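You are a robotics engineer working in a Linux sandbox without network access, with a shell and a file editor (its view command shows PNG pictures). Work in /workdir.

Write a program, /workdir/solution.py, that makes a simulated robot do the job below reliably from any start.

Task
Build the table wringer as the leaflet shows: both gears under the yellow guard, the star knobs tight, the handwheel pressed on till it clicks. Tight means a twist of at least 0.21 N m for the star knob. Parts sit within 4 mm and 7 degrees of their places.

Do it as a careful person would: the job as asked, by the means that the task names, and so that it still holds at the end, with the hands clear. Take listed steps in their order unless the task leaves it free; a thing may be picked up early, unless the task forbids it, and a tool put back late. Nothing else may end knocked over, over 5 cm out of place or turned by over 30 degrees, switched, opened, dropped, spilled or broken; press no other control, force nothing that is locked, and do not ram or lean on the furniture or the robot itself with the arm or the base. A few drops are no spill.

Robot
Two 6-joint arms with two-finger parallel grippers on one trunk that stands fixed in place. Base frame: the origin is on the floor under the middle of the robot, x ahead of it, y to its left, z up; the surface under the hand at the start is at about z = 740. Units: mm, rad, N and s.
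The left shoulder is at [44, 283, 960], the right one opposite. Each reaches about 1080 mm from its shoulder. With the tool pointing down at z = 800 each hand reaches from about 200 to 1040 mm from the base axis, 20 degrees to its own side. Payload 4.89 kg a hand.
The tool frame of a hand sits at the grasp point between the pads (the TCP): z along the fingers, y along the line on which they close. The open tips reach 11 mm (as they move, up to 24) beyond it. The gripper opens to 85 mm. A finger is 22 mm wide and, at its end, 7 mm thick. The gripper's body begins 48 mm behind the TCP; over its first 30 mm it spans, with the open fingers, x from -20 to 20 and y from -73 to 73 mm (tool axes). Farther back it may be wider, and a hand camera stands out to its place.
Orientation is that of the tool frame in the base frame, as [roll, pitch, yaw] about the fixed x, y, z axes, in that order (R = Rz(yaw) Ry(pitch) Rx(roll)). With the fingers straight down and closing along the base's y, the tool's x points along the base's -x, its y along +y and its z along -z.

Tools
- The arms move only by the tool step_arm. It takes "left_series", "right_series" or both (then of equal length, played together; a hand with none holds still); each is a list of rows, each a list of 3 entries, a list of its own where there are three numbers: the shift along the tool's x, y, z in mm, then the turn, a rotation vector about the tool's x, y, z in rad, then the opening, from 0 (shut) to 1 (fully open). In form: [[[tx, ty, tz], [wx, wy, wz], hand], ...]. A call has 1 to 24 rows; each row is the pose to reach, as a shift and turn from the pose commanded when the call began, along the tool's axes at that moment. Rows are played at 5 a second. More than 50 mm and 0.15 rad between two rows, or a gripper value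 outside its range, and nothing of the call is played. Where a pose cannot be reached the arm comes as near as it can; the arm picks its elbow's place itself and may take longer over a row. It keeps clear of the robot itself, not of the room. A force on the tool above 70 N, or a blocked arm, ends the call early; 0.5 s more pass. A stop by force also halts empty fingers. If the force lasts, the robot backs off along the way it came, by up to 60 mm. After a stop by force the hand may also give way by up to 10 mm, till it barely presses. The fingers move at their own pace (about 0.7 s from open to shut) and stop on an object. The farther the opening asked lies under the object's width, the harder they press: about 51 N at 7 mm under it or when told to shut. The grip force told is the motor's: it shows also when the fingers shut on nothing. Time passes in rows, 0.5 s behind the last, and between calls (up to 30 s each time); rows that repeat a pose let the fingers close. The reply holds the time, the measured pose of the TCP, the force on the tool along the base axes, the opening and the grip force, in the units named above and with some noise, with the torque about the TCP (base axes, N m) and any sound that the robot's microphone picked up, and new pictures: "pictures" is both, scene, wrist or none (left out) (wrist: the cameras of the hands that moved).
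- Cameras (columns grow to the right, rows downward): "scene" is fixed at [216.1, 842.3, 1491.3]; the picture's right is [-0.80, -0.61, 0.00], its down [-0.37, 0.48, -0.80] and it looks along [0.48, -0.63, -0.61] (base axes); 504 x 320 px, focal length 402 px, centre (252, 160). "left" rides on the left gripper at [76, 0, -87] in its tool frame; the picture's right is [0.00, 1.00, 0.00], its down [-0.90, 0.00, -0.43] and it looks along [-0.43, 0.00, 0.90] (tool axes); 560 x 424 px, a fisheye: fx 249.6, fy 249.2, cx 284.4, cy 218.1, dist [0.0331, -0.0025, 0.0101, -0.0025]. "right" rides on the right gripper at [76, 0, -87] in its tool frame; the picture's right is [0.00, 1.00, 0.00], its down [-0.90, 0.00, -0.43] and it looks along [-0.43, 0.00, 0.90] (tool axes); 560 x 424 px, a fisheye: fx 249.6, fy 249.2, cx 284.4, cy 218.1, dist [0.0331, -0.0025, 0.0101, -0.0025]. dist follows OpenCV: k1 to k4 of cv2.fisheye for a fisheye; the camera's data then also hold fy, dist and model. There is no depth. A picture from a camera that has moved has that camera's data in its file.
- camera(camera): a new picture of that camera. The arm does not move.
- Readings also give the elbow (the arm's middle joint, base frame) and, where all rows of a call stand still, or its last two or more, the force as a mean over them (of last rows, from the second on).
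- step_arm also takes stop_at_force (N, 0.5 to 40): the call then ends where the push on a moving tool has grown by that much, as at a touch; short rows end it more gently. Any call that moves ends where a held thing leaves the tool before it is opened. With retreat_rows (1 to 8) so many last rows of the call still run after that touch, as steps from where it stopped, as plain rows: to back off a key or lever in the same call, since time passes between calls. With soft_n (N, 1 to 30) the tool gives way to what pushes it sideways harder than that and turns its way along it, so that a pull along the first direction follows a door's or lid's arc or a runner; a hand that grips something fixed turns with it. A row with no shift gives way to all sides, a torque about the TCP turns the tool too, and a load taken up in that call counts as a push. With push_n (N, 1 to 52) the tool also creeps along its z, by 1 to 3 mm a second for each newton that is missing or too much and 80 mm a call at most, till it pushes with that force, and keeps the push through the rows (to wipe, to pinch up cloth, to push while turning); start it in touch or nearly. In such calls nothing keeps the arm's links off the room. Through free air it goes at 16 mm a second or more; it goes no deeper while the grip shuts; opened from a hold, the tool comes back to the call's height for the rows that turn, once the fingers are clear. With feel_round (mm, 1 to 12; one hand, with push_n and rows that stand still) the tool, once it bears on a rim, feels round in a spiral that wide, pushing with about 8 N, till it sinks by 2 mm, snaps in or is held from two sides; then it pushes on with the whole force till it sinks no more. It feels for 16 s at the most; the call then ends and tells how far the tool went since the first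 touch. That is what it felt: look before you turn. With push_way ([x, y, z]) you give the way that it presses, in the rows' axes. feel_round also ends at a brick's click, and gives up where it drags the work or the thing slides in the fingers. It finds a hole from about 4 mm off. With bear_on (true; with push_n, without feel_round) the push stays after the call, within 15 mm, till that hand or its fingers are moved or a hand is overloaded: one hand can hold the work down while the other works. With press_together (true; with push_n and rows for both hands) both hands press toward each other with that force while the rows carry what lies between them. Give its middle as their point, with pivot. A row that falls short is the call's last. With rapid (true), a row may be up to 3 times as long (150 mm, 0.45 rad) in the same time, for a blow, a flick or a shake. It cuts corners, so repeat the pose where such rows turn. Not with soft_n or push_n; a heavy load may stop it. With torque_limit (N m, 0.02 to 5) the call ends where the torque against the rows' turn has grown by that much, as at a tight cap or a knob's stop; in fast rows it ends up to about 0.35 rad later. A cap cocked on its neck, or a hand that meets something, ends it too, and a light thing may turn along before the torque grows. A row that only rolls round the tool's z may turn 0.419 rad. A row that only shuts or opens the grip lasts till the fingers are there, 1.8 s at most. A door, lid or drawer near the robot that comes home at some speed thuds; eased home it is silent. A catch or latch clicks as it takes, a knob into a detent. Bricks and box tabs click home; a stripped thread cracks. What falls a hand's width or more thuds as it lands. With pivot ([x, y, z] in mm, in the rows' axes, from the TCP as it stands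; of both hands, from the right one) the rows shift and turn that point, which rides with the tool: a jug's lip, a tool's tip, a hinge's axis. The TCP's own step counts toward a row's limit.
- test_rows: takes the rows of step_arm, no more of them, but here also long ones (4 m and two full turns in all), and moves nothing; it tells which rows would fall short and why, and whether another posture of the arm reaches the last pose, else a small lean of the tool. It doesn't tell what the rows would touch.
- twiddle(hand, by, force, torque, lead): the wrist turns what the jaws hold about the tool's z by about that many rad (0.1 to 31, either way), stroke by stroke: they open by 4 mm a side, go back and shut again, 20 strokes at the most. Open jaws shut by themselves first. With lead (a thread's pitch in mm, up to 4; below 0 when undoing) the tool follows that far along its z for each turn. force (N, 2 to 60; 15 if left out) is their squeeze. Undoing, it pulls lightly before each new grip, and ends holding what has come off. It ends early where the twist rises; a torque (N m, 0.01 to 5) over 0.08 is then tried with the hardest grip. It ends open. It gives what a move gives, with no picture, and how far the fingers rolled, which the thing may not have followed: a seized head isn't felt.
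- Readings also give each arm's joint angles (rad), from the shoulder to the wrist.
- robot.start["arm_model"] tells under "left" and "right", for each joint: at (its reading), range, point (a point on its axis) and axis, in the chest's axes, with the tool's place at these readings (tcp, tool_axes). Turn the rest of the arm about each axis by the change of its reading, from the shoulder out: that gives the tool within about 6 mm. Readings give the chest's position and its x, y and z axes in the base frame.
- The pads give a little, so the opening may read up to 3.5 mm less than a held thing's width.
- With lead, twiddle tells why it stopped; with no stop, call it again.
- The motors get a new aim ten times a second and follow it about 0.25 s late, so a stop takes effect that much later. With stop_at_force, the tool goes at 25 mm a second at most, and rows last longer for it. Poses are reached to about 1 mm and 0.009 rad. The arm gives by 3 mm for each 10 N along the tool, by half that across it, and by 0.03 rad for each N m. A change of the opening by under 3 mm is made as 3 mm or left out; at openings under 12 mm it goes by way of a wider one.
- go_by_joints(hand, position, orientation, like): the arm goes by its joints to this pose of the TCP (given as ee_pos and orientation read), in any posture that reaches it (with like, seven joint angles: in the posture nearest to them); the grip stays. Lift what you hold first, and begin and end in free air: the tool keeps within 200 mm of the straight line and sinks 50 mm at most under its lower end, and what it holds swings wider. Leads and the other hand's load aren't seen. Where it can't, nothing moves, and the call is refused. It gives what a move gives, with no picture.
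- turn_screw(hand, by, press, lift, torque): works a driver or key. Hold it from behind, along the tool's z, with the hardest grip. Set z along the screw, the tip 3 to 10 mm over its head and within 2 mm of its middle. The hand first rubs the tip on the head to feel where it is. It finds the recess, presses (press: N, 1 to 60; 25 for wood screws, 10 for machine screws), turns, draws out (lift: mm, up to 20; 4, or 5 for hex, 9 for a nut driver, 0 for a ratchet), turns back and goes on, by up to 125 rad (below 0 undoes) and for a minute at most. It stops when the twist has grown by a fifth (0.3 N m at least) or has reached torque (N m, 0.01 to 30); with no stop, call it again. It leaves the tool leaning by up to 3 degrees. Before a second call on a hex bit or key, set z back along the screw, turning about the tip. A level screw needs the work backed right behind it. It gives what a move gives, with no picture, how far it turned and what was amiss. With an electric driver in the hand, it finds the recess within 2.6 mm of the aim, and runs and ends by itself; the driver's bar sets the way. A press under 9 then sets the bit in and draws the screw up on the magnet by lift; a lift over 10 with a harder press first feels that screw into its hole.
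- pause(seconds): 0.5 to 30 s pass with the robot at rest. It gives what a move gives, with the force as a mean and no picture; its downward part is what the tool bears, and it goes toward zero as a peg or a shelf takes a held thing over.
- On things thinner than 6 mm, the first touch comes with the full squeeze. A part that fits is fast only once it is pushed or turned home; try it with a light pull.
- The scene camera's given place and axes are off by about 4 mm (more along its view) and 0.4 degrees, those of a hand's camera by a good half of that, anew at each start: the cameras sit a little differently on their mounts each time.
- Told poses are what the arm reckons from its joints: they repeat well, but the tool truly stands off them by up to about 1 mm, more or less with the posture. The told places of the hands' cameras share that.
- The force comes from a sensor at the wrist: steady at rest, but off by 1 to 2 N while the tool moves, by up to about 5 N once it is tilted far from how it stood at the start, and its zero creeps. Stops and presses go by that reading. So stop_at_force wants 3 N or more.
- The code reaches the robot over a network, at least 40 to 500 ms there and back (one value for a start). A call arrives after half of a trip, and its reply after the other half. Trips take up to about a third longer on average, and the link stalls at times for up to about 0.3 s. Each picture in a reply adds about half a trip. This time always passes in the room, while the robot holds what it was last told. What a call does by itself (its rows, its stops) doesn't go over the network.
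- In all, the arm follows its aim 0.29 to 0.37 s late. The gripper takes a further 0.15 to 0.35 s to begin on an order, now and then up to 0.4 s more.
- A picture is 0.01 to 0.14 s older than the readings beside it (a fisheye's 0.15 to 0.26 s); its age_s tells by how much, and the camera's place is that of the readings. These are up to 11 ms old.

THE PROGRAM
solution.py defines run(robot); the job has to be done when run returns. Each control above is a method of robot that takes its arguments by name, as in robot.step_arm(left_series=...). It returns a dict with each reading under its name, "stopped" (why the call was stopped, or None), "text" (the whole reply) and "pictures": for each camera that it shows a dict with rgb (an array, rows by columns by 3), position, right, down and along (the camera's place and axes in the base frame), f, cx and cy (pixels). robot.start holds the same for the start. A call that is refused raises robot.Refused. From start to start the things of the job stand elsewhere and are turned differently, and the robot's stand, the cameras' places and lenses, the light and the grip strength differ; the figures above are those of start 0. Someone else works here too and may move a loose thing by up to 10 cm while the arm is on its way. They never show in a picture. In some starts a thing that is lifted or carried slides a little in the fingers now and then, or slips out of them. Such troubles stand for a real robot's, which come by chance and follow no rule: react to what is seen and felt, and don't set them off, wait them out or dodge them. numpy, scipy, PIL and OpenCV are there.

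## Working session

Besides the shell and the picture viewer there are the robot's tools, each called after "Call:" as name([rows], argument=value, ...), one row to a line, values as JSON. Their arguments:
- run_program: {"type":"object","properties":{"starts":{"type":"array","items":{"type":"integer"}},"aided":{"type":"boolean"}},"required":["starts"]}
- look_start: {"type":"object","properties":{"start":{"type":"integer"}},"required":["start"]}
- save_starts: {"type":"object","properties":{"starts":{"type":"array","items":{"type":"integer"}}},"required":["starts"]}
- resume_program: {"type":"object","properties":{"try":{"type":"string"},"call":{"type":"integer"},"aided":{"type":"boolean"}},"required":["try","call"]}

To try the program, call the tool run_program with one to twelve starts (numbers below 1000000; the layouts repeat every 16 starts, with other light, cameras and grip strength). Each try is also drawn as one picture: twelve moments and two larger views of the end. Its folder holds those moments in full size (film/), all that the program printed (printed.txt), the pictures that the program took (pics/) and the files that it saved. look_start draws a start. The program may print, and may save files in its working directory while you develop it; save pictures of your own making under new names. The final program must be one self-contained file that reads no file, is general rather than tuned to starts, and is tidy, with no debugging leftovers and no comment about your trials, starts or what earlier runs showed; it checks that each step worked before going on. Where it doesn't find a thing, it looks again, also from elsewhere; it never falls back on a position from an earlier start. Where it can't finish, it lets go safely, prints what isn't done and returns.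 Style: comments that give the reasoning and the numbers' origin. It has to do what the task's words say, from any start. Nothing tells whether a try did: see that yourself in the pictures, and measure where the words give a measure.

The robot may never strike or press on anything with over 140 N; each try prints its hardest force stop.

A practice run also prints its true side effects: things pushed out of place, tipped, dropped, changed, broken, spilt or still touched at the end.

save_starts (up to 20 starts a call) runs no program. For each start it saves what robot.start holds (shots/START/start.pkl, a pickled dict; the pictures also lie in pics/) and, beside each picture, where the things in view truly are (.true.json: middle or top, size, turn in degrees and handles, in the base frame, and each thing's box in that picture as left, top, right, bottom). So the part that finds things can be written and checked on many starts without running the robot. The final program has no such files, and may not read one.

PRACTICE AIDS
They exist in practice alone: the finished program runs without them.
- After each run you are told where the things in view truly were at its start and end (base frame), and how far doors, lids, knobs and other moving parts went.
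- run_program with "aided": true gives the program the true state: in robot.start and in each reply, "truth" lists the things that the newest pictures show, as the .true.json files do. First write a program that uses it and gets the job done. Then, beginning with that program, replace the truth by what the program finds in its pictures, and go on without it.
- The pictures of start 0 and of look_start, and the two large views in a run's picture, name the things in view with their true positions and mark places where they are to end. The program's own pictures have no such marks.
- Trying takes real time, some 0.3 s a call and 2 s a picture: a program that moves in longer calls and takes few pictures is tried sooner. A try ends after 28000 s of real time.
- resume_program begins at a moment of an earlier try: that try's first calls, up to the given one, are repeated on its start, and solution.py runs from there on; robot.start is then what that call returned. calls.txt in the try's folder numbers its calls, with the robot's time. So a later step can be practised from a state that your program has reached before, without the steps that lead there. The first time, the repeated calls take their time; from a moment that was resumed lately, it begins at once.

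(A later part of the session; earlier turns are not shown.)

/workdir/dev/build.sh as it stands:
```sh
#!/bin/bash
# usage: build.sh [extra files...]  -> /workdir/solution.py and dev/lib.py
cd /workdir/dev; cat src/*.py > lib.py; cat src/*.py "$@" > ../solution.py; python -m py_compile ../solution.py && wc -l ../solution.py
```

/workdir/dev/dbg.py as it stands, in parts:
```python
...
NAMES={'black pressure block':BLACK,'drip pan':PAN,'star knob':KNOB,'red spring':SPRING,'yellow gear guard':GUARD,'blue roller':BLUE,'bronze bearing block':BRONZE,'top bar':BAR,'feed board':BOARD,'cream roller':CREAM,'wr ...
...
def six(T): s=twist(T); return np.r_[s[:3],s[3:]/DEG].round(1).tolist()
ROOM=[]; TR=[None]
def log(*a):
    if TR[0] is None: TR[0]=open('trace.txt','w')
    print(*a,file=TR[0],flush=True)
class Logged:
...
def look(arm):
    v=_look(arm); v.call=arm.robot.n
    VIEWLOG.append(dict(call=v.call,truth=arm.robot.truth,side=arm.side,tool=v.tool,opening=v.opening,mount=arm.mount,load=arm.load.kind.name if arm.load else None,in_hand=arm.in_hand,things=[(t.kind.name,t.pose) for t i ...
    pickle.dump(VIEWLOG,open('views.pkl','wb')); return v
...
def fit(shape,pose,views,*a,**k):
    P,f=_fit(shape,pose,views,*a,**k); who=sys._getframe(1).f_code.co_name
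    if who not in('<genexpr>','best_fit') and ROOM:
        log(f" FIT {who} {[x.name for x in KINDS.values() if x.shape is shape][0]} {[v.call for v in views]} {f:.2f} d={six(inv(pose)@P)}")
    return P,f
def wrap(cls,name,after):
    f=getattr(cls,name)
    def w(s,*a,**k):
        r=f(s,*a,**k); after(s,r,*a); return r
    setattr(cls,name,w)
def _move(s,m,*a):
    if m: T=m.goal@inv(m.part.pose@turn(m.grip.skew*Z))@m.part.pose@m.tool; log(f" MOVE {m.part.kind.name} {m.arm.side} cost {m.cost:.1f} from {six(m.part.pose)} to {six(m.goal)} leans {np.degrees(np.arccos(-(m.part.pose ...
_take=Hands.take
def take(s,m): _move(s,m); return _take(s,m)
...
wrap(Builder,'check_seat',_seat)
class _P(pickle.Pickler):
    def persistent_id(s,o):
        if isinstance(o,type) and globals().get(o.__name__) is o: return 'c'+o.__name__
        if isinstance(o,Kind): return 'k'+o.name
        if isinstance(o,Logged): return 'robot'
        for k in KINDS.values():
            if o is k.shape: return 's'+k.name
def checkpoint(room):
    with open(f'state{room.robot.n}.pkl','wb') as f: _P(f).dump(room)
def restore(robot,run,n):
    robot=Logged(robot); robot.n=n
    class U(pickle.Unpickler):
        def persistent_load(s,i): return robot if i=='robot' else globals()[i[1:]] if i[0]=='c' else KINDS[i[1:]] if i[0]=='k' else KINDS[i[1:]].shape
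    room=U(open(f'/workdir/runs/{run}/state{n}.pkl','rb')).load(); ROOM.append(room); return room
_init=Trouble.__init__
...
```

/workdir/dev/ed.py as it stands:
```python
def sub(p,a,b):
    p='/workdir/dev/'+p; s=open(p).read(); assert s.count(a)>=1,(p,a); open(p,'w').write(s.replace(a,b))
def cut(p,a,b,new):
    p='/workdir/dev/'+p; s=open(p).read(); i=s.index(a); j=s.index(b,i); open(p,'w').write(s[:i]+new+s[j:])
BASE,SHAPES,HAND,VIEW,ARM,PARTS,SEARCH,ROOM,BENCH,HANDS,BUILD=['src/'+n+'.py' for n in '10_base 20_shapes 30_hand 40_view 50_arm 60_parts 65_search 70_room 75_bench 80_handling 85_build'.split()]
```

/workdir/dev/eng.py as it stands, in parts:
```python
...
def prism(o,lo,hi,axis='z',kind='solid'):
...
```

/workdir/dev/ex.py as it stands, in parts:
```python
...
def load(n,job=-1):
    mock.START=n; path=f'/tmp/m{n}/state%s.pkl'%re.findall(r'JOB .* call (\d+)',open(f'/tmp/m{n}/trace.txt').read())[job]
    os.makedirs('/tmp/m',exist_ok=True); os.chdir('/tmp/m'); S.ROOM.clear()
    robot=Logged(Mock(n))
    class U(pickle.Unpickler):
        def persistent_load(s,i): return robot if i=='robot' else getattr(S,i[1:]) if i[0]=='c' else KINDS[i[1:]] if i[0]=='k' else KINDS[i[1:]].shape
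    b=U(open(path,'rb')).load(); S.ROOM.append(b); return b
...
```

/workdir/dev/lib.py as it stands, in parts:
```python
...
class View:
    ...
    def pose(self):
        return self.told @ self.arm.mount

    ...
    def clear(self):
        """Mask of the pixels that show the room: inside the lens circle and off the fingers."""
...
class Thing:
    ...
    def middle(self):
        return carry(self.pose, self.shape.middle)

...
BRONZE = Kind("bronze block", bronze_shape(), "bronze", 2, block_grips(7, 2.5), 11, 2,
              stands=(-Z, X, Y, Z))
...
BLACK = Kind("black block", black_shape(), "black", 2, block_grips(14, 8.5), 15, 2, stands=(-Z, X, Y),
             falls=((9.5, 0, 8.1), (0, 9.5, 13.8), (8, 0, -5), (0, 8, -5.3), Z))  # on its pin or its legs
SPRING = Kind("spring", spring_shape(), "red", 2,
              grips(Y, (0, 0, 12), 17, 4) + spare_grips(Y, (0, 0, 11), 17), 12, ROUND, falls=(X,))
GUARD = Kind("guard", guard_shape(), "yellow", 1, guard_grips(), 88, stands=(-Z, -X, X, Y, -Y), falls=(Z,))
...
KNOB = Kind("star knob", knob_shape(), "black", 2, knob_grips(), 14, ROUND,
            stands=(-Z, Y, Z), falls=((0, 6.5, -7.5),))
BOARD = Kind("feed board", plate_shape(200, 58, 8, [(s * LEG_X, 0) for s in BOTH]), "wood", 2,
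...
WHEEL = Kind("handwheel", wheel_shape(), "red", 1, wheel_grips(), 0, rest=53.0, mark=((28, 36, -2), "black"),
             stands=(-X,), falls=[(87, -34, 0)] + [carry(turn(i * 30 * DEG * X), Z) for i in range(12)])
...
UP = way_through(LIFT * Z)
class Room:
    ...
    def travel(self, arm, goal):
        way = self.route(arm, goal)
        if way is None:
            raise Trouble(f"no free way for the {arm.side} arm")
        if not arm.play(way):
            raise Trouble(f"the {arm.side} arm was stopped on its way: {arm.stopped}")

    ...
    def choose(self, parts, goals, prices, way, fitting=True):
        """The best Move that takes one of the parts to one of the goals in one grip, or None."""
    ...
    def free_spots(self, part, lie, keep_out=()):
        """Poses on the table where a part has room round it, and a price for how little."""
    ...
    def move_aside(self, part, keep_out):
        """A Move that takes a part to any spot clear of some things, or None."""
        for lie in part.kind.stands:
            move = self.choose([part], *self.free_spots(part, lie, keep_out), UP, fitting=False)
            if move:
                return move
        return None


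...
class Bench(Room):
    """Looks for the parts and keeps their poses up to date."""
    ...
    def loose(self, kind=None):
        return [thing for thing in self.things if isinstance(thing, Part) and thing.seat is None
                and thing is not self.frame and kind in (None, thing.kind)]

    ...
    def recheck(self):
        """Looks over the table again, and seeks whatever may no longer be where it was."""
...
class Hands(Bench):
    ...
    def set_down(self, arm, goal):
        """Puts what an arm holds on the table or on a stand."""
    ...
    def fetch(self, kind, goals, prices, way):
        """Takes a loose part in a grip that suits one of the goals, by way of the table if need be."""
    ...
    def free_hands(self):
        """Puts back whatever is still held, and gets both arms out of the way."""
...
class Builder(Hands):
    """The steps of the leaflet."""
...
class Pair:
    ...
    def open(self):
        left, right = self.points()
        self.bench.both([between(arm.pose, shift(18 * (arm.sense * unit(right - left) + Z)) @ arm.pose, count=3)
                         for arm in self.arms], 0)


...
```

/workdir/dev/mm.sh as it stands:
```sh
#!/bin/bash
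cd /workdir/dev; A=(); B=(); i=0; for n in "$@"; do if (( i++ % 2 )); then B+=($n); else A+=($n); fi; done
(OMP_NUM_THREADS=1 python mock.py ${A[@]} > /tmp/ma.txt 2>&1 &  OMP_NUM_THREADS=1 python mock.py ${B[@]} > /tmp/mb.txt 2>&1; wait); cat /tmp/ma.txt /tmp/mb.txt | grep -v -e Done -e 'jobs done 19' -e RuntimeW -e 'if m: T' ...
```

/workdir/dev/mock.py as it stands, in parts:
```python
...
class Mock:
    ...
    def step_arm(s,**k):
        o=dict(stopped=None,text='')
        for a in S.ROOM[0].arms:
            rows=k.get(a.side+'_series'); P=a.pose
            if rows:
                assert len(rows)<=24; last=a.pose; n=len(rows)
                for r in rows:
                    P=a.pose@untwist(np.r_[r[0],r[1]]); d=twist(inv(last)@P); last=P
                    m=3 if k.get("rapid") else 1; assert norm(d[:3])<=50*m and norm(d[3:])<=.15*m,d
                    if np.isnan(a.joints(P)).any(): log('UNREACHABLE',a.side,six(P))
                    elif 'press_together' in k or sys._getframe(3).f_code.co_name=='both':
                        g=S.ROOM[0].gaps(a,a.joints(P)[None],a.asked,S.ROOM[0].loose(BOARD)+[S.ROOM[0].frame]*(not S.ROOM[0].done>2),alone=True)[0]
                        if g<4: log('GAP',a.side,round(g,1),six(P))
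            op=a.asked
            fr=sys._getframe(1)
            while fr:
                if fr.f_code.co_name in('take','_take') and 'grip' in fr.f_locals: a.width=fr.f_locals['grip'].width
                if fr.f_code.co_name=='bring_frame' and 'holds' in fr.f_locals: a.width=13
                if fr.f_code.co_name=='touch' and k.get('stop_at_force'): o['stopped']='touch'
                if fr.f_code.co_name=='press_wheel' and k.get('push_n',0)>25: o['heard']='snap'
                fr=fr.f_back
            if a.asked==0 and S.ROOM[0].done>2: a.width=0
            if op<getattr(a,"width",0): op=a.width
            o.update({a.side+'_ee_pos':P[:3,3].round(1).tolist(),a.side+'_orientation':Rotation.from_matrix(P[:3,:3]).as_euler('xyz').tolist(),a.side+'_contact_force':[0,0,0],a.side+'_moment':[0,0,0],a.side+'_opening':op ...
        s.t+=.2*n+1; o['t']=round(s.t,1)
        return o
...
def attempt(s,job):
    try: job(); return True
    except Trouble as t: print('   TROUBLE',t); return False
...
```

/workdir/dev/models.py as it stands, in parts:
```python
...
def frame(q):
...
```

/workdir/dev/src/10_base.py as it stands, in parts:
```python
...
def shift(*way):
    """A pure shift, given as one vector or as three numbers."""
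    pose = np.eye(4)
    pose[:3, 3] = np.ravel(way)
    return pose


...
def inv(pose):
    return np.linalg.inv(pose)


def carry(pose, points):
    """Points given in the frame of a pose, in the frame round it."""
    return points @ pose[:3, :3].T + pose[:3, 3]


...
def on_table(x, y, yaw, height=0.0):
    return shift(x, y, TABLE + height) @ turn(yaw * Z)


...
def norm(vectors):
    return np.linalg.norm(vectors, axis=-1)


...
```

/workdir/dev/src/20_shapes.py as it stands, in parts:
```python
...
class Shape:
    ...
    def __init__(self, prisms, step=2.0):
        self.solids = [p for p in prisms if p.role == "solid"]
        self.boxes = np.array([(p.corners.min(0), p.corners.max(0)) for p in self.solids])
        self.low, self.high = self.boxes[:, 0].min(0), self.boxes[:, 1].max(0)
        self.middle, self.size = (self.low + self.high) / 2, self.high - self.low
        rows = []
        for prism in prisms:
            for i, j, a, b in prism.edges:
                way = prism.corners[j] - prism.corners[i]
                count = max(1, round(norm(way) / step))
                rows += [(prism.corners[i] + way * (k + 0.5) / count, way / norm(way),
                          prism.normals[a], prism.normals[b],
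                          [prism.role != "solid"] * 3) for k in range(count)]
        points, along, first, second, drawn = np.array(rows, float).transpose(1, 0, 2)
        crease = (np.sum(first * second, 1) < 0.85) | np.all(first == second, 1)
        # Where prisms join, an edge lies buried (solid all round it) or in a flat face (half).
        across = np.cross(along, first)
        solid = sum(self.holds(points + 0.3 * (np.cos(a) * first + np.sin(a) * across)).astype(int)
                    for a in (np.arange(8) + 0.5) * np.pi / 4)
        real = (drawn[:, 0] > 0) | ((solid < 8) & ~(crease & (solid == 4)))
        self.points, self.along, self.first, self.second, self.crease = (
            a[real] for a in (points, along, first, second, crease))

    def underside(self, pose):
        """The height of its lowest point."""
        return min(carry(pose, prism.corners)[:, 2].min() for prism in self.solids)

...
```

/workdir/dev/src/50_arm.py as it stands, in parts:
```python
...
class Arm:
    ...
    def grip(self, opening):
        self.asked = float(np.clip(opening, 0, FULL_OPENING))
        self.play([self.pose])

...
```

```bash
cd /workdir/dev; cat > e.py <<'E'
from ed import *
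sub(SHAPES,"        return min(carry(pose, prism.corners)[:, 2].min() for prism in self.solids)","        return carry(pose, self.corners)[:, 2].min()")
sub(SHAPES,"        self.boxes = ","        self.corners = np.vstack([p.corners for p in prisms])\n        self.boxes = ")
sub(PARTS,"stands=(-Z, Y, Z), falls=((0, 6.5, -7.5),))","stands=(-Z, X, Z), falls=((6.5, 0, -7.5),))")
sub(ROOM,'''            move = self.choose([part], *self.free_spots(part, lie, keep_out), UP, fitting=False)
            if move:
                return move
''','''            if lie[2, 2] > part.pose[2, 2] - 0.5:  # no farther from upright than it is
                move = self.choose([part], *self.free_spots(part, lie, keep_out), UP, fitting=False)
                if move:
                    return move
''')
sub('dbg.py',"if who not in('<genexpr>','best_fit') and ROOM:","if who not in('<genexpr>','<listcomp>','best_fit','free_fit','sits') and ROOM:")
sub('dbg.py',"class _P(","""def truth_of(s,part):
    T=[t for t in s.robot.truth or [] if NAMES.get(t['name'],WHEEL if t['name']=='red handwheel' else None) is part.kind]
    return T
def _sought(s,r,part,*a):
    m=carry(r,part.shape.middle); T=sorted(truth_of(s,part),key=lambda t:norm(t['centre']-m))[:1]
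    log(f" SOUGHT {part.kind.name} mid {m.round(1)} up {r[2,:3].round(2)} tilt {np.degrees(np.arccos(np.clip(r[2,2],-1,1))):.0f} | "+' '.join(f"err {(m-t['centre']).round(1)} tilt {t['tilt']}" for t in T))
wrap(Bench,'seek',_sought)
_ff=free_fit
def free_fit(kind,g,v,k):
    t0=time.process_time(); r=_ff(kind,g,v,k); log(f" FREEFIT {kind.name} {len(g)} guesses {[x.call for x in v]} {r[1]:.2f} at {carry(r[0],kind.shape.middle).round()} up {r[0][2,:3].round(2)} {time.process_time()-t0:.0f}s"); return r
wrap(Builder,'sits',lambda s,r,p,v:log(f' SITS {p.kind.name} {r}'))
_sl=Bench.sight_load
def sight_load(s,arm,v):
    P=arm.load.pose; _sl(s,arm,v); d=six(inv(P)@arm.load.pose)
    if max(map(abs,d))>2.5: log(' LOAD moved',d)
Bench.sight_load=sight_load
class _P(""")
sub('dbg.py',"    room=U(open(f'/workdir/runs/{run}/state{n}.pkl','rb')).load(); ROOM.append(room); return room","""    room=U(open(f'/workdir/runs/{run}/state{n}.pkl','rb')).load(); ROOM.append(room); room.tried=collections.Counter()
    for t in room.things:
        if isinstance(t,Part) and not hasattr(t,'hints'): t.hints=[]; t.colours=(t.kind.colour,*t.kind.mark[1:])
    return room""")
sub('dbg.py',"    with open(f'state{room.robot.n}.pkl','wb')","    room.tried.clear()\n    with open(f'state{room.robot.n}.pkl','wb')")
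sub('dbg.py',"def _move(s,m,*a):\n    if m:","def _move(s,m,*a):\n    with np.errstate(all='ignore'):")
E
python e.py && ./build.sh dbg.py && ./mm.sh 1 5 8 0 2 13
```

```text
2302 ../solution.py
1  STATION [948.6, 72.1, -84.0] -> [910.0, 75.0, -84.0] clear ['guard'] 61s t=552.2
     guar:l0.4/0 bron:l4.0/50d20 bron:l4.0/50d20 drip:l2.6/10 crea:l0.6/15 blue:l0.8/15 blac:r2.6/50 blac:r1.3/20 spri:l1.6/10 spri:l2.7/30 guar:l1.1/10 top :l1.1/20 knob:l2.0/10 knob:l3.5/20 knob:r2.5/20 boar:r4.9/20 boar:r2.5/30 hand:r1.6/50
8  STATION [961.3, -139.9, -85.0] -> [910.0, 25.0, -85.0] clear ['star knob'] 55s t=582.2
     knob:l1.4/20 bron:l4.1/10d66 bron:l5.4/10d-36 bron:r4.1/20d66 drip:l6.0/10 drip:l3.3/20 crea:l0.1/23 blue:l0.5/15 blac:r2.0/40 blac:r1.2/20 spri:l1.6/10 spri:l3.5/30 guar:l1.2/10 top :l1.2/30 knob:l2.4/20 knob:r3.0/30 boar:r4.9/10 boar:r2.1/10 hand:r1.6/50
   TROUBLE the fingers missed the frame's posts
Not done: placing the frame call 8
jobs done 1 of 19
2  STATION [861.3, -60.1, 85.0] -> [840.0, 50.0, 90.0] clear [] 5s t=25.6
     
5  STATION [986.7, -80.8, -99.0] -> [910.0, 75.0, -90.0] clear ['black block', 'bronze block', 'drip pan', 'spring', 'spring'] 56s t=611.6
     drip:l2.7/10 blac:r0.2/10 bron:l1.9/20d-36 spri:l1.2/20 spri:l1.4/20 bron:l4.0/50d20 bron:l4.3/30d66 drip:l3.5/10 crea:l0.1/15 blue:l0.4/15 blac:l1.5/30 blac:r1.6/20 spri:l1.6/10 spri:r2.0/20 guar:l1.2/10 top :l1.2/30 knob:l2.2/10 knob:l3.2/30 boar:r5.6/10 boar:r2.1/10 hand:r1.6/50
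   TROUBLE the fingers missed the frame's posts
Not done: placing the frame call 8
jobs done 1 of 19
0  STATION [873.4, 24.2, -100.0] -> [830.0, 25.0, -90.0] clear [] 4s t=25.4
     
   TROUBLE the fingers missed the frame's posts
Not done: placing the frame call 8
jobs done 1 of 19
13  STATION [851.8, -39.0, -87.0] -> [820.0, 0.0, -90.0] clear [] 5s t=24.8
     
```

```bash
cd /workdir/dev; sed -i "s/co_name=='bring_frame'/co_name=='drag_frame'/" mock.py; ./mm.sh 2 0 13 3; cat > x2.py <<'E'

# drop test: drop parts, seek them, and stand them up again
def run(robot):
    b=Builder(Logged(robot)); b.done=0; ROOM.append(b); b.attempt(b.survey)
    rng=np.random.default_rng(int(abs(b.frame.pose[1,3])*100))
    order=[b.loose(k)[i] for k,i in PLAN]
    for part in order:
        kind=part.kind; log('JOB',0,kind.name,'call',b.robot.n,'t',b.robot.t); checkpoint(b)
        def drop():
            goals=np.array([on_table(rng.uniform(720,930),np.clip(part.pose[1,3]*rng.uniform(0,1)+rng.normal()*40,-450,450),rng.uniform(0,6.3),rng.uniform(*HIGH)) for _ in range(12)])
            m=b.choose([part],goals,0,UP,fitting=False)
            if not m: log('no move'); return
            b.take(m); b.travel(m.arm,m.goal@inv(m.arm.in_hand))
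            a=m.arm; log(' DROP at',part.middle.round()); a.load=None; w=a.asked; a.grip(a.opening+6); a.grip(w); a.load=part
        def recover():
            if kind.stands:
                spots,pr=b.free_spots(part,kind.stands[0])
            else:
                spots,pr=np.array([b.rest.pose@shift(0,y,25.5)@c for y in(-32,32) for c in kind.copies]),0
            keep=b.loose; b.loose=lambda k=None:[part] if k is kind else keep(k)
            try: m=b.fetch(kind,spots,pr,UP)
            finally: del b.loose
            b.set_down(m.arm,m.goal); m.arm.look()
            for t in sorted(truth_of(b,part),key=lambda t:norm(t['centre']-part.middle))[:1]: log(' RESULT',kind.name,(part.middle-t['centre']).round(1),'tilt',t['tilt'])
        try: drop()
        except Trouble: pass
        for n in range(3):
            try: b.free_hands(); b.recheck(); recover(); break
            except Trouble: pass
        else:
            log(' RESULT',kind.name,'FAILED'); b.free_hands(); part.hints=[]; part.seat=inv(b.frame.pose)@part.pose
    b.free_hands()
HIGH=(70,210)
PLAN=[(BRONZE,0),(BLACK,0),(SPRING,0),(KNOB,0),(GUARD,0),(BRONZE,1),(BLACK,1),(SPRING,1),(KNOB,1)]
E
./build.sh dbg.py x2.py
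```

```text
2  STATION [861.3, -60.1, 85.0] -> [840.0, 50.0, 90.0] clear [] 74s t=540.8
     bron:l4.4/30d66 bron:l4.2/0d66 drip:l2.6/10 crea:l0.8/22 blue:l0.1/8 blac:r1.1/10 blac:r1.7/30 spri:r1.7/0 spri:l1.6/10 guar:r1.1/30 top :l0.8/10 knob:l2.3/10 knob:l1.8/0 boar:r5.0/10 boar:r3.1/10 hand:r2.2/50
     GAP right 3.9 [744.1, -121.9, 774.1, 12.2, -168.9, -53.3]
     GAP right 3.8 [744.1, -121.9, 774.1, 12.2, -168.9, -53.3]
     GAP right 3.8 [744.1, -121.9, 774.1, 12.2, -168.9, -53.3]
     GAP right 3.8 [744.1, -121.9, 774.1, 12.2, -168.9, -53.3]
13  STATION [851.8, -39.0, -87.0] -> [820.0, 0.0, -90.0] clear [] 52s t=531.2
     bron:l4.0/10d66 bron:r6.8/40d-36 bron:r4.2/0d66 drip:l2.4/0 crea:l0.2/7 blue:r0.2/7 blac:r1.2/20 blac:r1.1/10 spri:l1.6/10 spri:r1.6/0 guar:l0.8/20 top :l0.8/10 knob:l1.8/0 knob:r2.3/20 boar:r2.1/10 boar:r2.1/10 hand:r1.6/50
0  STATION [873.4, 24.2, -100.0] -> [830.0, 25.0, -90.0] clear [] 51s t=494.6
     bron:l4.0/50d20 bron:l4.0/20d66 drip:l2.0/10 crea:l0.1/7 blue:l0.0/8 blac:l1.1/10 blac:r1.1/10 spri:l1.6/10 spri:l2.0/20 guar:l1.2/30 top :l0.9/10 knob:l1.8/0 knob:r1.8/0 boar:r2.7/10 boar:r2.4/10 hand:r1.6/50
3  STATION [918.6, -8.3, -107.0] -> [850.0, 0.0, -90.0] clear [] 53s t=530.4
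     bron:r4.0/50d20 bron:r4.2/0d66 drip:l3.1/20 drip:l2.4/10 crea:l0.3/15 blue:l0.1/7 blac:r1.7/30 blac:r1.3/10 spri:l1.6/10 spri:l2.3/20 guar:l0.9/10 top :l0.9/20 knob:l1.9/10 knob:l3.3/30 boar:r5.6/20 boar:r3.6/10 hand:r1.6/50
     GAP right 3.9 [632.7, -142.2, 774.1, 37.3, 160.3, 50.5]
     GAP right 3.9 [632.7, -142.2, 774.1, 37.3, 160.3, 50.5]
     GAP right 3.9 [632.7, -142.2, 774.1, 37.3, 160.3, 50.5]
     GAP right 3.9 [632.7, -142.2, 774.1, 37.3, 160.3, 50.5]
2336 ../solution.py
```

Call:
run_program(starts=[42,43], aided=true)

```text
start 42: the program crashed; ended at 1369 s after 520 calls; force stops 0; side effects: tw knob2 is still touched; picture: runs/031_start42/film.png
truly, at the start (base frame, mm): wringer frame middle [879.0, -77.0, 827.0], turned -78.0 degrees; drip pan middle [825.0, 356.0, 748.0], turned 2.0 degrees; bronze bearing block middle [853.0, 211.0, 750.0], turned -15.0 degrees; black pressure block middle [740.0, -488.0, 754.0], turned -152.0 degrees; red spring middle [644.0, 401.0, 750.0], turned -52.0 degrees; bronze bearing block middle [753.0, 509.0, 750.0], turned -18.0 degrees; black pressure block middle [660.0, -362.0, 754.0], turned 77.0 degrees; red spring middle [737.0, 239.0, 750.0], turned -10.0 degrees; cream roller middle [706.0, -14.0, 766.0], turned 6.0 degrees; blue roller middle [641.0, -7.0, 766.0], turned 6.0 degrees; feed board middle [880.0, -318.0, 756.0], turned 18.0 degrees; feed board middle [907.0, -404.0, 756.0], turned 18.0 degrees; yellow gear guard middle [939.0, 195.0, 784.0], turned -155.0 degrees; top bar middle [930.0, 504.0, 746.0], turned -156.0 degrees; star knob middle [712.0, 447.0, 749.0], turned 143.0 degrees; star knob middle [647.0, 292.0, 749.0], turned -94.0 degrees
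truly, at the end (base frame, mm): wringer frame middle [879.0, -77.0, 827.0], turned -78.0 degrees; drip pan middle [825.0, 358.0, 748.0], turned 2.0 degrees; bronze bearing block middle [872.0, 146.0, 750.0], turned -105.0 degrees; red spring middle [721.0, 98.0, 749.0], turned -135.0 degrees; bronze bearing block middle [752.0, 507.0, 750.0], turned -45.0 degrees; red spring middle [752.0, 206.0, 750.0], turned -48.0 degrees; cream roller middle [706.0, -14.0, 766.0], turned 6.0 degrees; blue roller middle [641.0, -7.0, 766.0], turned 6.0 degrees; feed board middle [880.0, -318.0, 756.0], turned 18.0 degrees; feed board middle [907.0, -404.0, 756.0], turned 18.0 degrees; yellow gear guard middle [811.0, 268.0, 784.0], turned 151.0 degrees; top bar middle [930.0, 504.0, 746.0], turned -156.0 degrees; star knob middle [782.0, 147.0, 749.0], turned -90.0 degrees; star knob middle [662.0, 206.0, 805.0], turned -104.0 degrees; roller rest middle [674.0, -15.0, 747.0], turned -84.0 degrees
Traceback (most recent call last):
  File "solution.py", line 2333, in run
    log(' RESULT',kind.name,'FAILED'); b.free_hands(); part.hints=[]; part.seat=inv(b.frame.pose)@part.pose
                                       ~~~~~~~~~~~~^^
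  File "solution.py", line 1599, in free_hands
    self.travel(arm, shift(LIFT * Z) @ part.taken_from @ inv(arm.in_hand))
    ~~~~~~~~~~~^^^^^^^^^^^^^^^^^^^^^^^^^^^^^^^^^^^^^^^^^^^^^^^^^^^^^^^^^^^
  File "solution.py", line 1142, in travel
    raise Trouble(f"no free way for the {arm.side} arm")
<run_path>.Trouble: no free way for the right arm

start 43: the program ran to its end; ended at 2073 s after 905 calls; force stops 0; side effects: none; picture: runs/031_start43/film.png
truly, at the start (base frame, mm): wringer frame middle [907.0, 82.0, 827.0], turned -104.0 degrees; drip pan middle [714.0, 391.0, 748.0], turned -14.0 degrees; bronze bearing block middle [942.0, 339.0, 750.0], turned 108.0 degrees; black pressure block middle [615.0, -291.0, 754.0], turned -131.0 degrees; red spring middle [970.0, 275.0, 750.0], turned -127.0 degrees; bronze bearing block middle [652.0, 627.0, 750.0], turned 95.0 degrees; black pressure block middle [708.0, -435.0, 754.0], turned -69.0 degrees; red spring middle [804.0, 656.0, 750.0], turned 48.0 degrees; cream roller middle [746.0, 97.0, 766.0], turned -1.0 degrees; blue roller middle [682.0, 112.0, 766.0], turned -1.0 degrees; feed board middle [934.0, -234.0, 756.0], turned 23.0 degrees; feed board middle [969.0, -317.0, 756.0], turned 23.0 degrees; yellow gear guard middle [986.0, 476.0, 784.0], turned -106.0 degrees; top bar middle [812.0, 514.0, 746.0], turned -7.0 degrees; star knob middle [621.0, 532.0, 749.0], turned -137.0 degrees; star knob middle [681.0, 303.0, 749.0], turned 121.0 degrees
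truly, at the end (base frame, mm):
```

```bash
cd /workdir/dev; cat > sd.sh <<'E'
#!/bin/bash
for r in /workdir/runs/$1*; do echo == $(basename $r); grep -E "^JOB|DROP|FREEFIT|SOUGHT|RESULT|TROUBLE|MOVE|LOAD|no move" $r/trace.txt | sed -E 's/ MOVE .* (left|right) cost (\S+) from .* to \[([^,]*), ([^,]*), ([^,]*),.*leans (.*) skew.*/  mv \1 \2 ->\3,\4,\5 \6/; s/(FREEFIT|SOUGHT) [a-z ]*( [0-9]| mid)/\1\2/; s/  +/ /g' | cut -c1-150; done
E
chmod +x sd.sh; ./sd.sh 031
```

```text
== 031_start42
JOB 0 bronze block call 45 t 106.2
 mv left 0.8 ->829.8,366.8,875.7 10 10
TROUBLE the bronze block slipped out of the hand
 FREEFIT 50 guesses [67, 69, 71] 0.79 at [752. 513. 742.] up [-0.01 0.01 -1. ] 2s
 SOUGHT mid [751.8 513. 741.9] up [-0.01 0.01 -1. ] tilt 179 | err [-1.2 0. -8.1] tilt 0
 FREEFIT 48 guesses [73, 75, 79] 0.74 at [646. 292. 749.] up [ 0. -0. 1.] 2s
 SOUGHT mid [646.3 292. 749.3] up [ 0. -0. 1.] tilt 0 | err [-0.7 0. 0.3] tilt 0
 mv left 7.8 ->692.2,536.9,752.0 30 60
 LOAD moved [-2.9, 0.0, 2.5, -0.0, -30.5, -0.0]
TROUBLE the bronze block met something as it was put down
 FREEFIT 96 guesses [109, 111, 114] 0.42 at [1123. -47. 798.] up [-0.96 0.03 -0.29] 4s
 FREEFIT 49 guesses [116, 118, 120] 0.79 at [772. 512. 750.] up [-0. 0. 1.] 2s
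 SOUGHT mid [771.8 512.1 750. ] up [-0. 0. 1.] tilt 0 | err [-0.2 0.1 -0. ] tilt 0
 mv left 1.5 ->752.2,506.9,740.0 20 20
 RESULT bronze block [0.2 0.2 0. ] tilt 0
JOB 0 black block call 133 t 317.9
 mv right 0.5 ->746.8,-333.2,833.6 20 20
 DROP at [ 747. -334. 849.]
 FREEFIT 192 guesses [157, 159] 0.36 at [1091. -128. 797.] up [ 0.03 -0.99 -0.16] 6s
 FREEFIT 192 guesses [162, 164] 0.63 at [1118. 84. 779.] up [-0.63 -0.06 -0.77] 6s
 SOUGHT mid [1117.6 83.7 779. ] up [-0.63 -0.06 -0.77] tilt 141 | err [362.6 463.7 25. ] tilt 0
TROUBLE no grip brings a black block to its place
TROUBLE no grip brings a black block to its place
TROUBLE no grip brings a black block to its place
 RESULT black block FAILED
JOB 0 spring call 185 t 513.9
 mv left 0.5 ->761.3,200.6,865.0 10 10
 DROP at [761. 200. 875.]
 FREEFIT 26 guesses [209, 211, 214] 0.82 at [763. 201. 747.] up [-0. -0.03 1. ] 1s
 SOUGHT mid [762.5 200.6 747.2] up [-0. -0.03 1. ] tilt 2 | err [-0.5 0.6 -2.8] tilt 0
 mv left 1.4 ->752.2,206.9,740.0 18 20
 RESULT spring [ 0.8 0.3 -0.3] tilt 0
JOB 0 star knob call 228 t 602.2
 mv left 0.5 ->721.8,133.8,939.3 10 10
 DROP at [721. 133. 947.]
 FREEFIT 49 guesses [252, 254, 257] 0.77 at [764. 174. 743.] up [-0.03 0.01 1. ] 3s
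 SOUGHT mid [764.4 173.5 743.3] up [-0.03 0.01 1. ] tilt 2 | 
 mv left 4.1 ->782.2,146.9,740.0 29 30
 RESULT star knob [0.5 0.9 0.3] tilt 180
JOB 0 guard call 271 t 693.0
 mv left 0.1 ->739.6,161.3,918.4 10 10
 DROP at [739. 160. 962.]
 FREEFIT 144 guesses [295, 297, 301] 0.81 at [830. 263. 761.] up [-0.97 -0.04 0.23] 7s
 SOUGHT mid [829.5 263.2 761. ] up [-0.97 -0.04 0.23] tilt 76 | err [ 0.5 0.2 -1. ] tilt 103
 mv left 1.6 ->812.2,266.9,740.0 27 50
 RESULT guard [ 0.9 -0.6 0.5] tilt 180
JOB 0 bronze block call 316 t 790.8
 mv left 0.9 ->823.3,174.6,926.6 10 10
 DROP at [822. 174. 936.]
 FREEFIT 96 guesses [341, 344, 346] 0.81 at [775. 96. 750.] up [-0. -0. 1.] 6s
 SOUGHT mid [774.9 96.1 750. ] up [-0. -0. 1.] tilt 0 | err [-0.1 0.1 -0. ] tilt 0
 mv left 1.7 ->872.2,146.9,740.0 20 20
 RESULT bronze block [0. 0.6 0. ] tilt 0
JOB 0 black block call 359 t 888.3
 mv right 0.0 ->814.2,-295.3,817.9 0 0
 DROP at [ 814. -295. 832.]
 FREEFIT 192 guesses [383, 385] 0.37 at [1093. -127. 800.] up [-0.05 -0.86 0.51] 7s
 FREEFIT 192 guesses [388, 390, 393] 0.58 at [634. 107. 754.] up [-0. 0. 1.] 11s
 SOUGHT mid [634. 106.8 754.2] up [-0. 0. 1.] tilt 0 | err [-96. 331.8 0.2] tilt 57
TROUBLE no grip brings a black block to its place
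TROUBLE no grip brings a black block to its place
TROUBLE no grip brings a black block to its place
 RESULT black block FAILED
JOB 0 spring call 414 t 1053.8
 mv left 0.5 ->736.1,127.9,925.3 10 10
 DROP at [737. 128. 937.]
 FREEFIT 25 guesses [438, 440, 443] 0.76 at [722. 98. 748.] up [-1. -0. 0.] 1s
 SOUGHT mid [722.5 98.1 748.5] up [-1. -0. 0.] tilt 90 | err [ 0.5 0.1 -0.5] tilt 90
TROUBLE no grip brings a spring to its place
TROUBLE no grip brings a spring to its place
TROUBLE no grip brings a spring to its place
 RESULT spring FAILED
JOB 0 star knob call 464 t 1236.0
 mv left 0.5 ->815.4,115.1,850.6 10 10
 DROP at [816. 115. 860.]
 FREEFIT 97 guesses [488, 491, 494] 0.77 at [751. 100. 743.] up [0. 0.03 1. ] 4s
 SOUGHT mid [750.7 99.8 743. ] up [0. 0.03 1. ] tilt 2 | err [-0.3 -0.2 -6. ] tilt 180
 mv left 4.2 ->662.2,206.9,740.0 39 40
 mv right 1.5 ->662.2,206.9,740.0 0 0
 LOAD moved [2.2, 8.5, -5.6, 25.3, -6.8, -0.0]
TROUBLE the star knob met something as it was put down
TROUBLE no free way for the right arm
TROUBLE no free way for the right arm
 RESULT star knob FAILED
TROUBLE no free way for the right arm
== 031_start43
JOB 0 bronze block call 43 t 89.3
 mv left 0.8 ->837.6,180.8,831.3 10 10
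 DROP at [837. 181. 842.]
 FREEFIT 49 guesses [67, 69, 72] 0.69 at [813. 166. 749.] up [ 0.09 -0.02 -1. ] 3s
 SOUGHT mid [812.7 166.2 748.9] up [ 0.09 -0.02 -1. ] tilt 175 | err [ 0.7 0.2 -1.1] tilt 180
 mv left 4.1 ->919.1,351.1,760.0 5 0
 mv left 7.6 ->619.1,321.1,752.0 45 45
 mv left 3.4 ->619.1,321.1,740.0 50 40
 mv left 1.7 ->829.1,291.1,740.0 20 20
 RESULT bronze block [-0.2 0.1 0. ] tilt 0
JOB 0 black block call 123 t 300.0
 mv right 0.0 ->803.8,-345.2,898.5 0 0
 DROP at [ 804. -345. 913.]
 FREEFIT 192 guesses [147, 149, 152] 0.13 at [561. -59. 758.] up [ 0. -0.83 0.55] 8s
 FREEFIT 97 guesses [155, 157, 161] 0.53 at [ 757. -413. 758.] up [ 0. -1. -0.] 4s
 FREEFIT 193 guesses [165, 167, 171] 0.31 at [ 871. -332. 754.] up [ 0. 0. -1.] 7s
 FREEFIT 192 guesses [191, 193, 195] 0.18 at [ 892. -675. 797.] up [-0.52 -0.05 -0.85] 5s
 FREEFIT 192 guesses [197, 199, 202] 0.21 at [ 539. -253. 799.] up [-0.95 0.3 0.04] 6s
 FREEFIT 192 guesses [205, 207, 210] 0.45 at [ 942. -280. 761.] up [-0.57 -0.01 0.82] 6s
 SOUGHT mid [ 757. -412.9 757.7] up [ 0. -1. -0.] tilt 90 | err [ 0. -0.9 -0.3] tilt 90
 mv right 0.9 ->739.1,-428.9,740.0 60 30
 RESULT black block [ 0.3 -1. 0.2] tilt 0
JOB 0 spring call 223 t 528.9
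 mv left 0.5 ->863.0,229.8,935.6 10 10
 DROP at [863. 230. 946.]
 FREEFIT 25 guesses [248, 250, 254] 0.80 at [864. 230. 762.] up [-0.01 0.08 1. ] 1s
 SOUGHT mid [864.2 229.8 762.4] up [-0.01 0.08 1. ] tilt 5 | err [ 0.2 -0.2 -1.6] tilt 0
 mv left 1.5 ->919.1,291.1,740.0 20 20
 LOAD moved [5.5, 0.1, -0.3, 0.0, -17.6, 0.0]
 RESULT spring [ 6.4 -1.2 -0.2] tilt 0
JOB 0 star knob call 269 t 620.7
 mv left 0.5 ->847.3,425.8,855.8 10 10
TROUBLE the star knob slipped out of the hand
 FREEFIT 96 guesses [291, 294, 296] 0.12 at [ 874. -654. 819.] up [-1. -0.09 -0.04] 2s
 FREEFIT 96 guesses [298, 300, 303] 0.22 at [569. -7. 799.] up [-0.96 0.09 0.25] 3s
 FREEFIT 49 guesses [305, 307, 309] 0.65 at [801. 471. 748.] up [-0.03 0.01 1. ] 2s
 SOUGHT mid [801.2 470.5 747.7] up [-0.03 0.01 1. ] tilt 2 | err [-0.8 1.5 -1.3] tilt 0
 mv left 3.4 ->889.1,411.1,740.0 21 20
 RESULT star knob [ 0.3 -0.1 0.3] tilt 0
JOB 0 guard call 322 t 726.2
 mv left 0.9 ->738.1,126.5,852.0 30 30
 DROP at [736. 128. 897.]
 FREEFIT 144 guesses [346, 349, 352] 0.37 at [714. 58. 752.] up [-1. 0. -0.] 7s
 FREEFIT 145 guesses [354, 357, 360] 0.32 at [714. 62. 752.] up [ 1. 0. -0.] 7s
 FREEFIT 145 guesses [362, 364, 367] 0.43 at [709. 79. 759.] up [-1. 0.04 -0.05] 6s
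 FREEFIT 144 guesses [387, 390] 0.41 at [1149. -86. 785.] up [ 0.03 0.17 -0.98] 4s
 FREEFIT 144 guesses [392, 395, 398] 0.41 at [704. 34. 778.] up [-0.05 -0.99 0.11] 7s
TROUBLE the guard was not found again
 FREEFIT 145 guesses [411, 414, 417] 0.34 at [716. 59. 752.] up [-1. -0. 0.] 7s
 FREEFIT 145 guesses [419, 421, 424] 0.40 at [715. 80. 760.] up [-1. 0.04 0.01] 6s
 FREEFIT 145 guesses [427, 429, 432] 0.36 at [717. 95. 763.] up [-0.03 0.99 0.11] 6s
 FREEFIT 145 guesses [453, 455, 458] 0.34 at [716. 61. 752.] up [-1. 0. -0.] 7s
 FREEFIT 144 guesses [460, 463] 0.39 at [1109. -58. 781.] up [0.06 1. 0.06] 4s
TROUBLE the guard was not found again
 FREEFIT 144 guesses [476, 479, 482] 0.41 at [714. 58. 752.] up [-1. 0. 0.] 7s
 FREEFIT 144 guesses [484, 487, 490] 0.44 at [713. 60. 759.] up [-1. -0.03 0.01] 7s
 FREEFIT 145 guesses [492, 494, 497] 0.28 at [718. 98. 766.] up [ 0. -1. 0.] 6s
 FREEFIT 144 guesses [517, 520] 0.42 at [1103. -60. 782.] up [-0.05 0.17 0.98] 4s
 FREEFIT 144 guesses [523, 526] 0.40 at [1098. -59. 784.] up [-0.02 0.22 0.98] 4s
TROUBLE the guard was not found again
 RESULT guard FAILED
JOB 0 bronze block call 527 t 1252.1
 mv left 0.8 ->782.1,450.0,824.7 10 10
TROUBLE the bronze block slipped out of the hand
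 FREEFIT 96 guesses [550, 553, 556] 0.27 at [716. 57. 759.] up [-0.2 -0.02 -0.98] 5s
 FREEFIT 96 guesses [559, 561, 564] 0.38 at [1086. -112. 770.] up [-0.87 0.01 0.5 ] 4s
 FREEFIT 49 guesses [566, 568, 570] 0.54 at [747. 531. 754.] up [-0.07 0.01 -1. ] 2s
 FREEFIT 49 guesses [590, 592, 594] 0.70 at [742. 530. 755.] up [ 0.07 -0.07 -1. ] 2s
 SOUGHT mid [742.4 529.9 754.7] up [ 0.07 -0.07 -1. ] tilt 174 | err [-0.6 -0.1 -7.3] tilt 0
 mv left 8.9 ->649.1,591.1,752.0 26 60
 LOAD moved [-2.2, -0.0, 0.9, -0.0, -6.8, 0.0]
 mv left 3.1 ->649.1,591.1,740.0 50 40
TROUBLE the bronze block met something as it was put down
 FREEFIT 49 guesses [639, 641, 643] 0.79 at [646. 588. 752.] up [-1. 0. -0.] 2s
 SOUGHT mid [646.3 588.3 752. ] up [-1. 0. -0.] tilt 90 | err [-0.7 -0.7 -0. ] tilt 90
 mv left 3.0 ->619.1,591.1,740.0 50 40
 mv left 1.5 ->649.1,591.1,740.0 20 20
 RESULT bronze block [ 0.5 -1. 0. ] tilt 0
JOB 0 black block call 668 t 1550.3
 mv right 0.0 ->766.6,-200.9,824.5 0 0
 DROP at [ 767. -201. 839.]
 FREEFIT 96 guesses [692, 694, 697] 0.57 at [ 791. -127. 753.] up [-0.85 -0. 0.53] 6s
 SOUGHT mid [ 790.7 -126.8 753.5] up [-0.85 -0. 0.53] tilt 58 | err [-0.3 0.2 -0.5] tilt 57
 mv right 2.5 ->799.1,-128.9,740.0 18 40
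TROUBLE the black block slipped out of the hand
 FREEFIT 192 guesses [721, 723, 726] 0.22 at [556. -51. 771.] up [-0.89 -0.08 0.45] 7s
 FREEFIT 192 guesses [729, 732, 734] 0.18 at [ 892. -646. 800.] up [-0.13 -0.97 0.18] 5s
 FREEFIT 98 guesses [736, 738, 741] 0.25 at [832. -83. 774.] up [-0.17 -0.98 -0.04] 6s
 FREEFIT 192 guesses [760, 762] 0.48 at [1103. -74. 813.] up [ 0.04 -0.91 0.42] 5s
 FREEFIT 192 guesses [764, 766, 770] 0.28 at [ 554. -338. 769.] up [-0.86 0.13 0.49] 6s
 SOUGHT mid [1102.9 -73.9 812.8] up [ 0.04 -0.91 0.42] tilt 65 | err [244.9 2.1 53.8] tilt 75
TROUBLE no grip brings a black block to its place
TROUBLE no grip brings a black block to its place
 RESULT black block FAILED
JOB 0 spring call 782 t 1846.0
 mv left 0.5 ->787.7,52.6,916.0 10 10
 DROP at [788. 52. 926.]
 FREEFIT 24 guesses [806, 808, 810] 0.75 at [ 827. -122. 750.] up [-0. 0. 1.] 1s
 SOUGHT mid [ 827.3 -122.1 749.7] up [-0. 0. 1.] tilt 0 | err [-0.7 -1.1 -0.3] tilt 180
 mv left 0.9 ->829.1,-128.9,740.0 20 20
 LOAD moved [-8.9, -5.1, 8.0, -15.2, 26.3, -0.0]
TROUBLE the spring slipped out of the hand
 FREEFIT 26 guesses [837, 839, 841] 0.93 at [ 868. -160. 748.] up [ 0. -0.02 1. ] 1s
 SOUGHT mid [ 868.1 -160.2 748.1] up [ 0. -0.02 1. ] tilt 1 | err [ 0.1 -0.2 -1.9] tilt 180
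 mv right 1.2 ->859.1,-158.9,740.0 21 20
 LOAD moved [-0.0, 10.0, 8.0, 29.8, -0.0, -0.0]
JOB 0 star knob call 854 t 1976.8
 mv left 0.5 ->739.9,311.4,896.1 10 10
 DROP at [741. 311. 905.]
 FREEFIT 98 guesses [879, 881, 883] 0.78 at [740. 311. 749.] up [ 0. -0. 1.] 4s
 SOUGHT mid [740.4 310.7 749.3] up [ 0. -0. 1.] tilt 0 | 
 FREEFIT 25 guesses [886, 888, 890] 0.75 at [ 870. -151. 750.] up [ 0. -0. 1.] 1s
 SOUGHT mid [ 870.2 -151. 749.7] up [ 0. -0. 1.] tilt 0 | 
 mv left 1.4 ->649.1,321.1,740.0 0 0
```

```bash
cd /workdir/dev; ls; wc -l src/*.py; cat build.sh; ls ../runs | tail -5
```

```text
build.sh
dbg.py
e.py
ed.py
eng.py
ex.py
fr.pkl
geo.py
lay.py
lib.py
mm.sh
mock.py
models.py
pf.py
sd.sh
sheet.py
show.py
show2.py
sm.sh
src
src_old
src_v030
t.py
t_guard.py
tr.py
trace.txt
views.txt
views_survey13.txt
vw.py
wheels.pkl
x1.py
x2.py
xlib.py
   101 src/10_base.py
   212 src/20_shapes.py
    43 src/30_hand.py
   211 src/40_view.py
   158 src/50_arm.py
   186 src/60_parts.py
   139 src/65_search.py
   224 src/70_room.py
   225 src/75_bench.py
   107 src/80_handling.py
   588 src/85_build.py
  2194 total
#!/bin/bash
# usage: build.sh [extra files...]  -> /workdir/solution.py and dev/lib.py
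cd /workdir/dev; cat src/*.py > lib.py; cat src/*.py "$@" > ../solution.py; python -m py_compile ../solution.py && wc -l ../solution.py
030_start39
030_start40
030_start41
031_start42
031_start43
```

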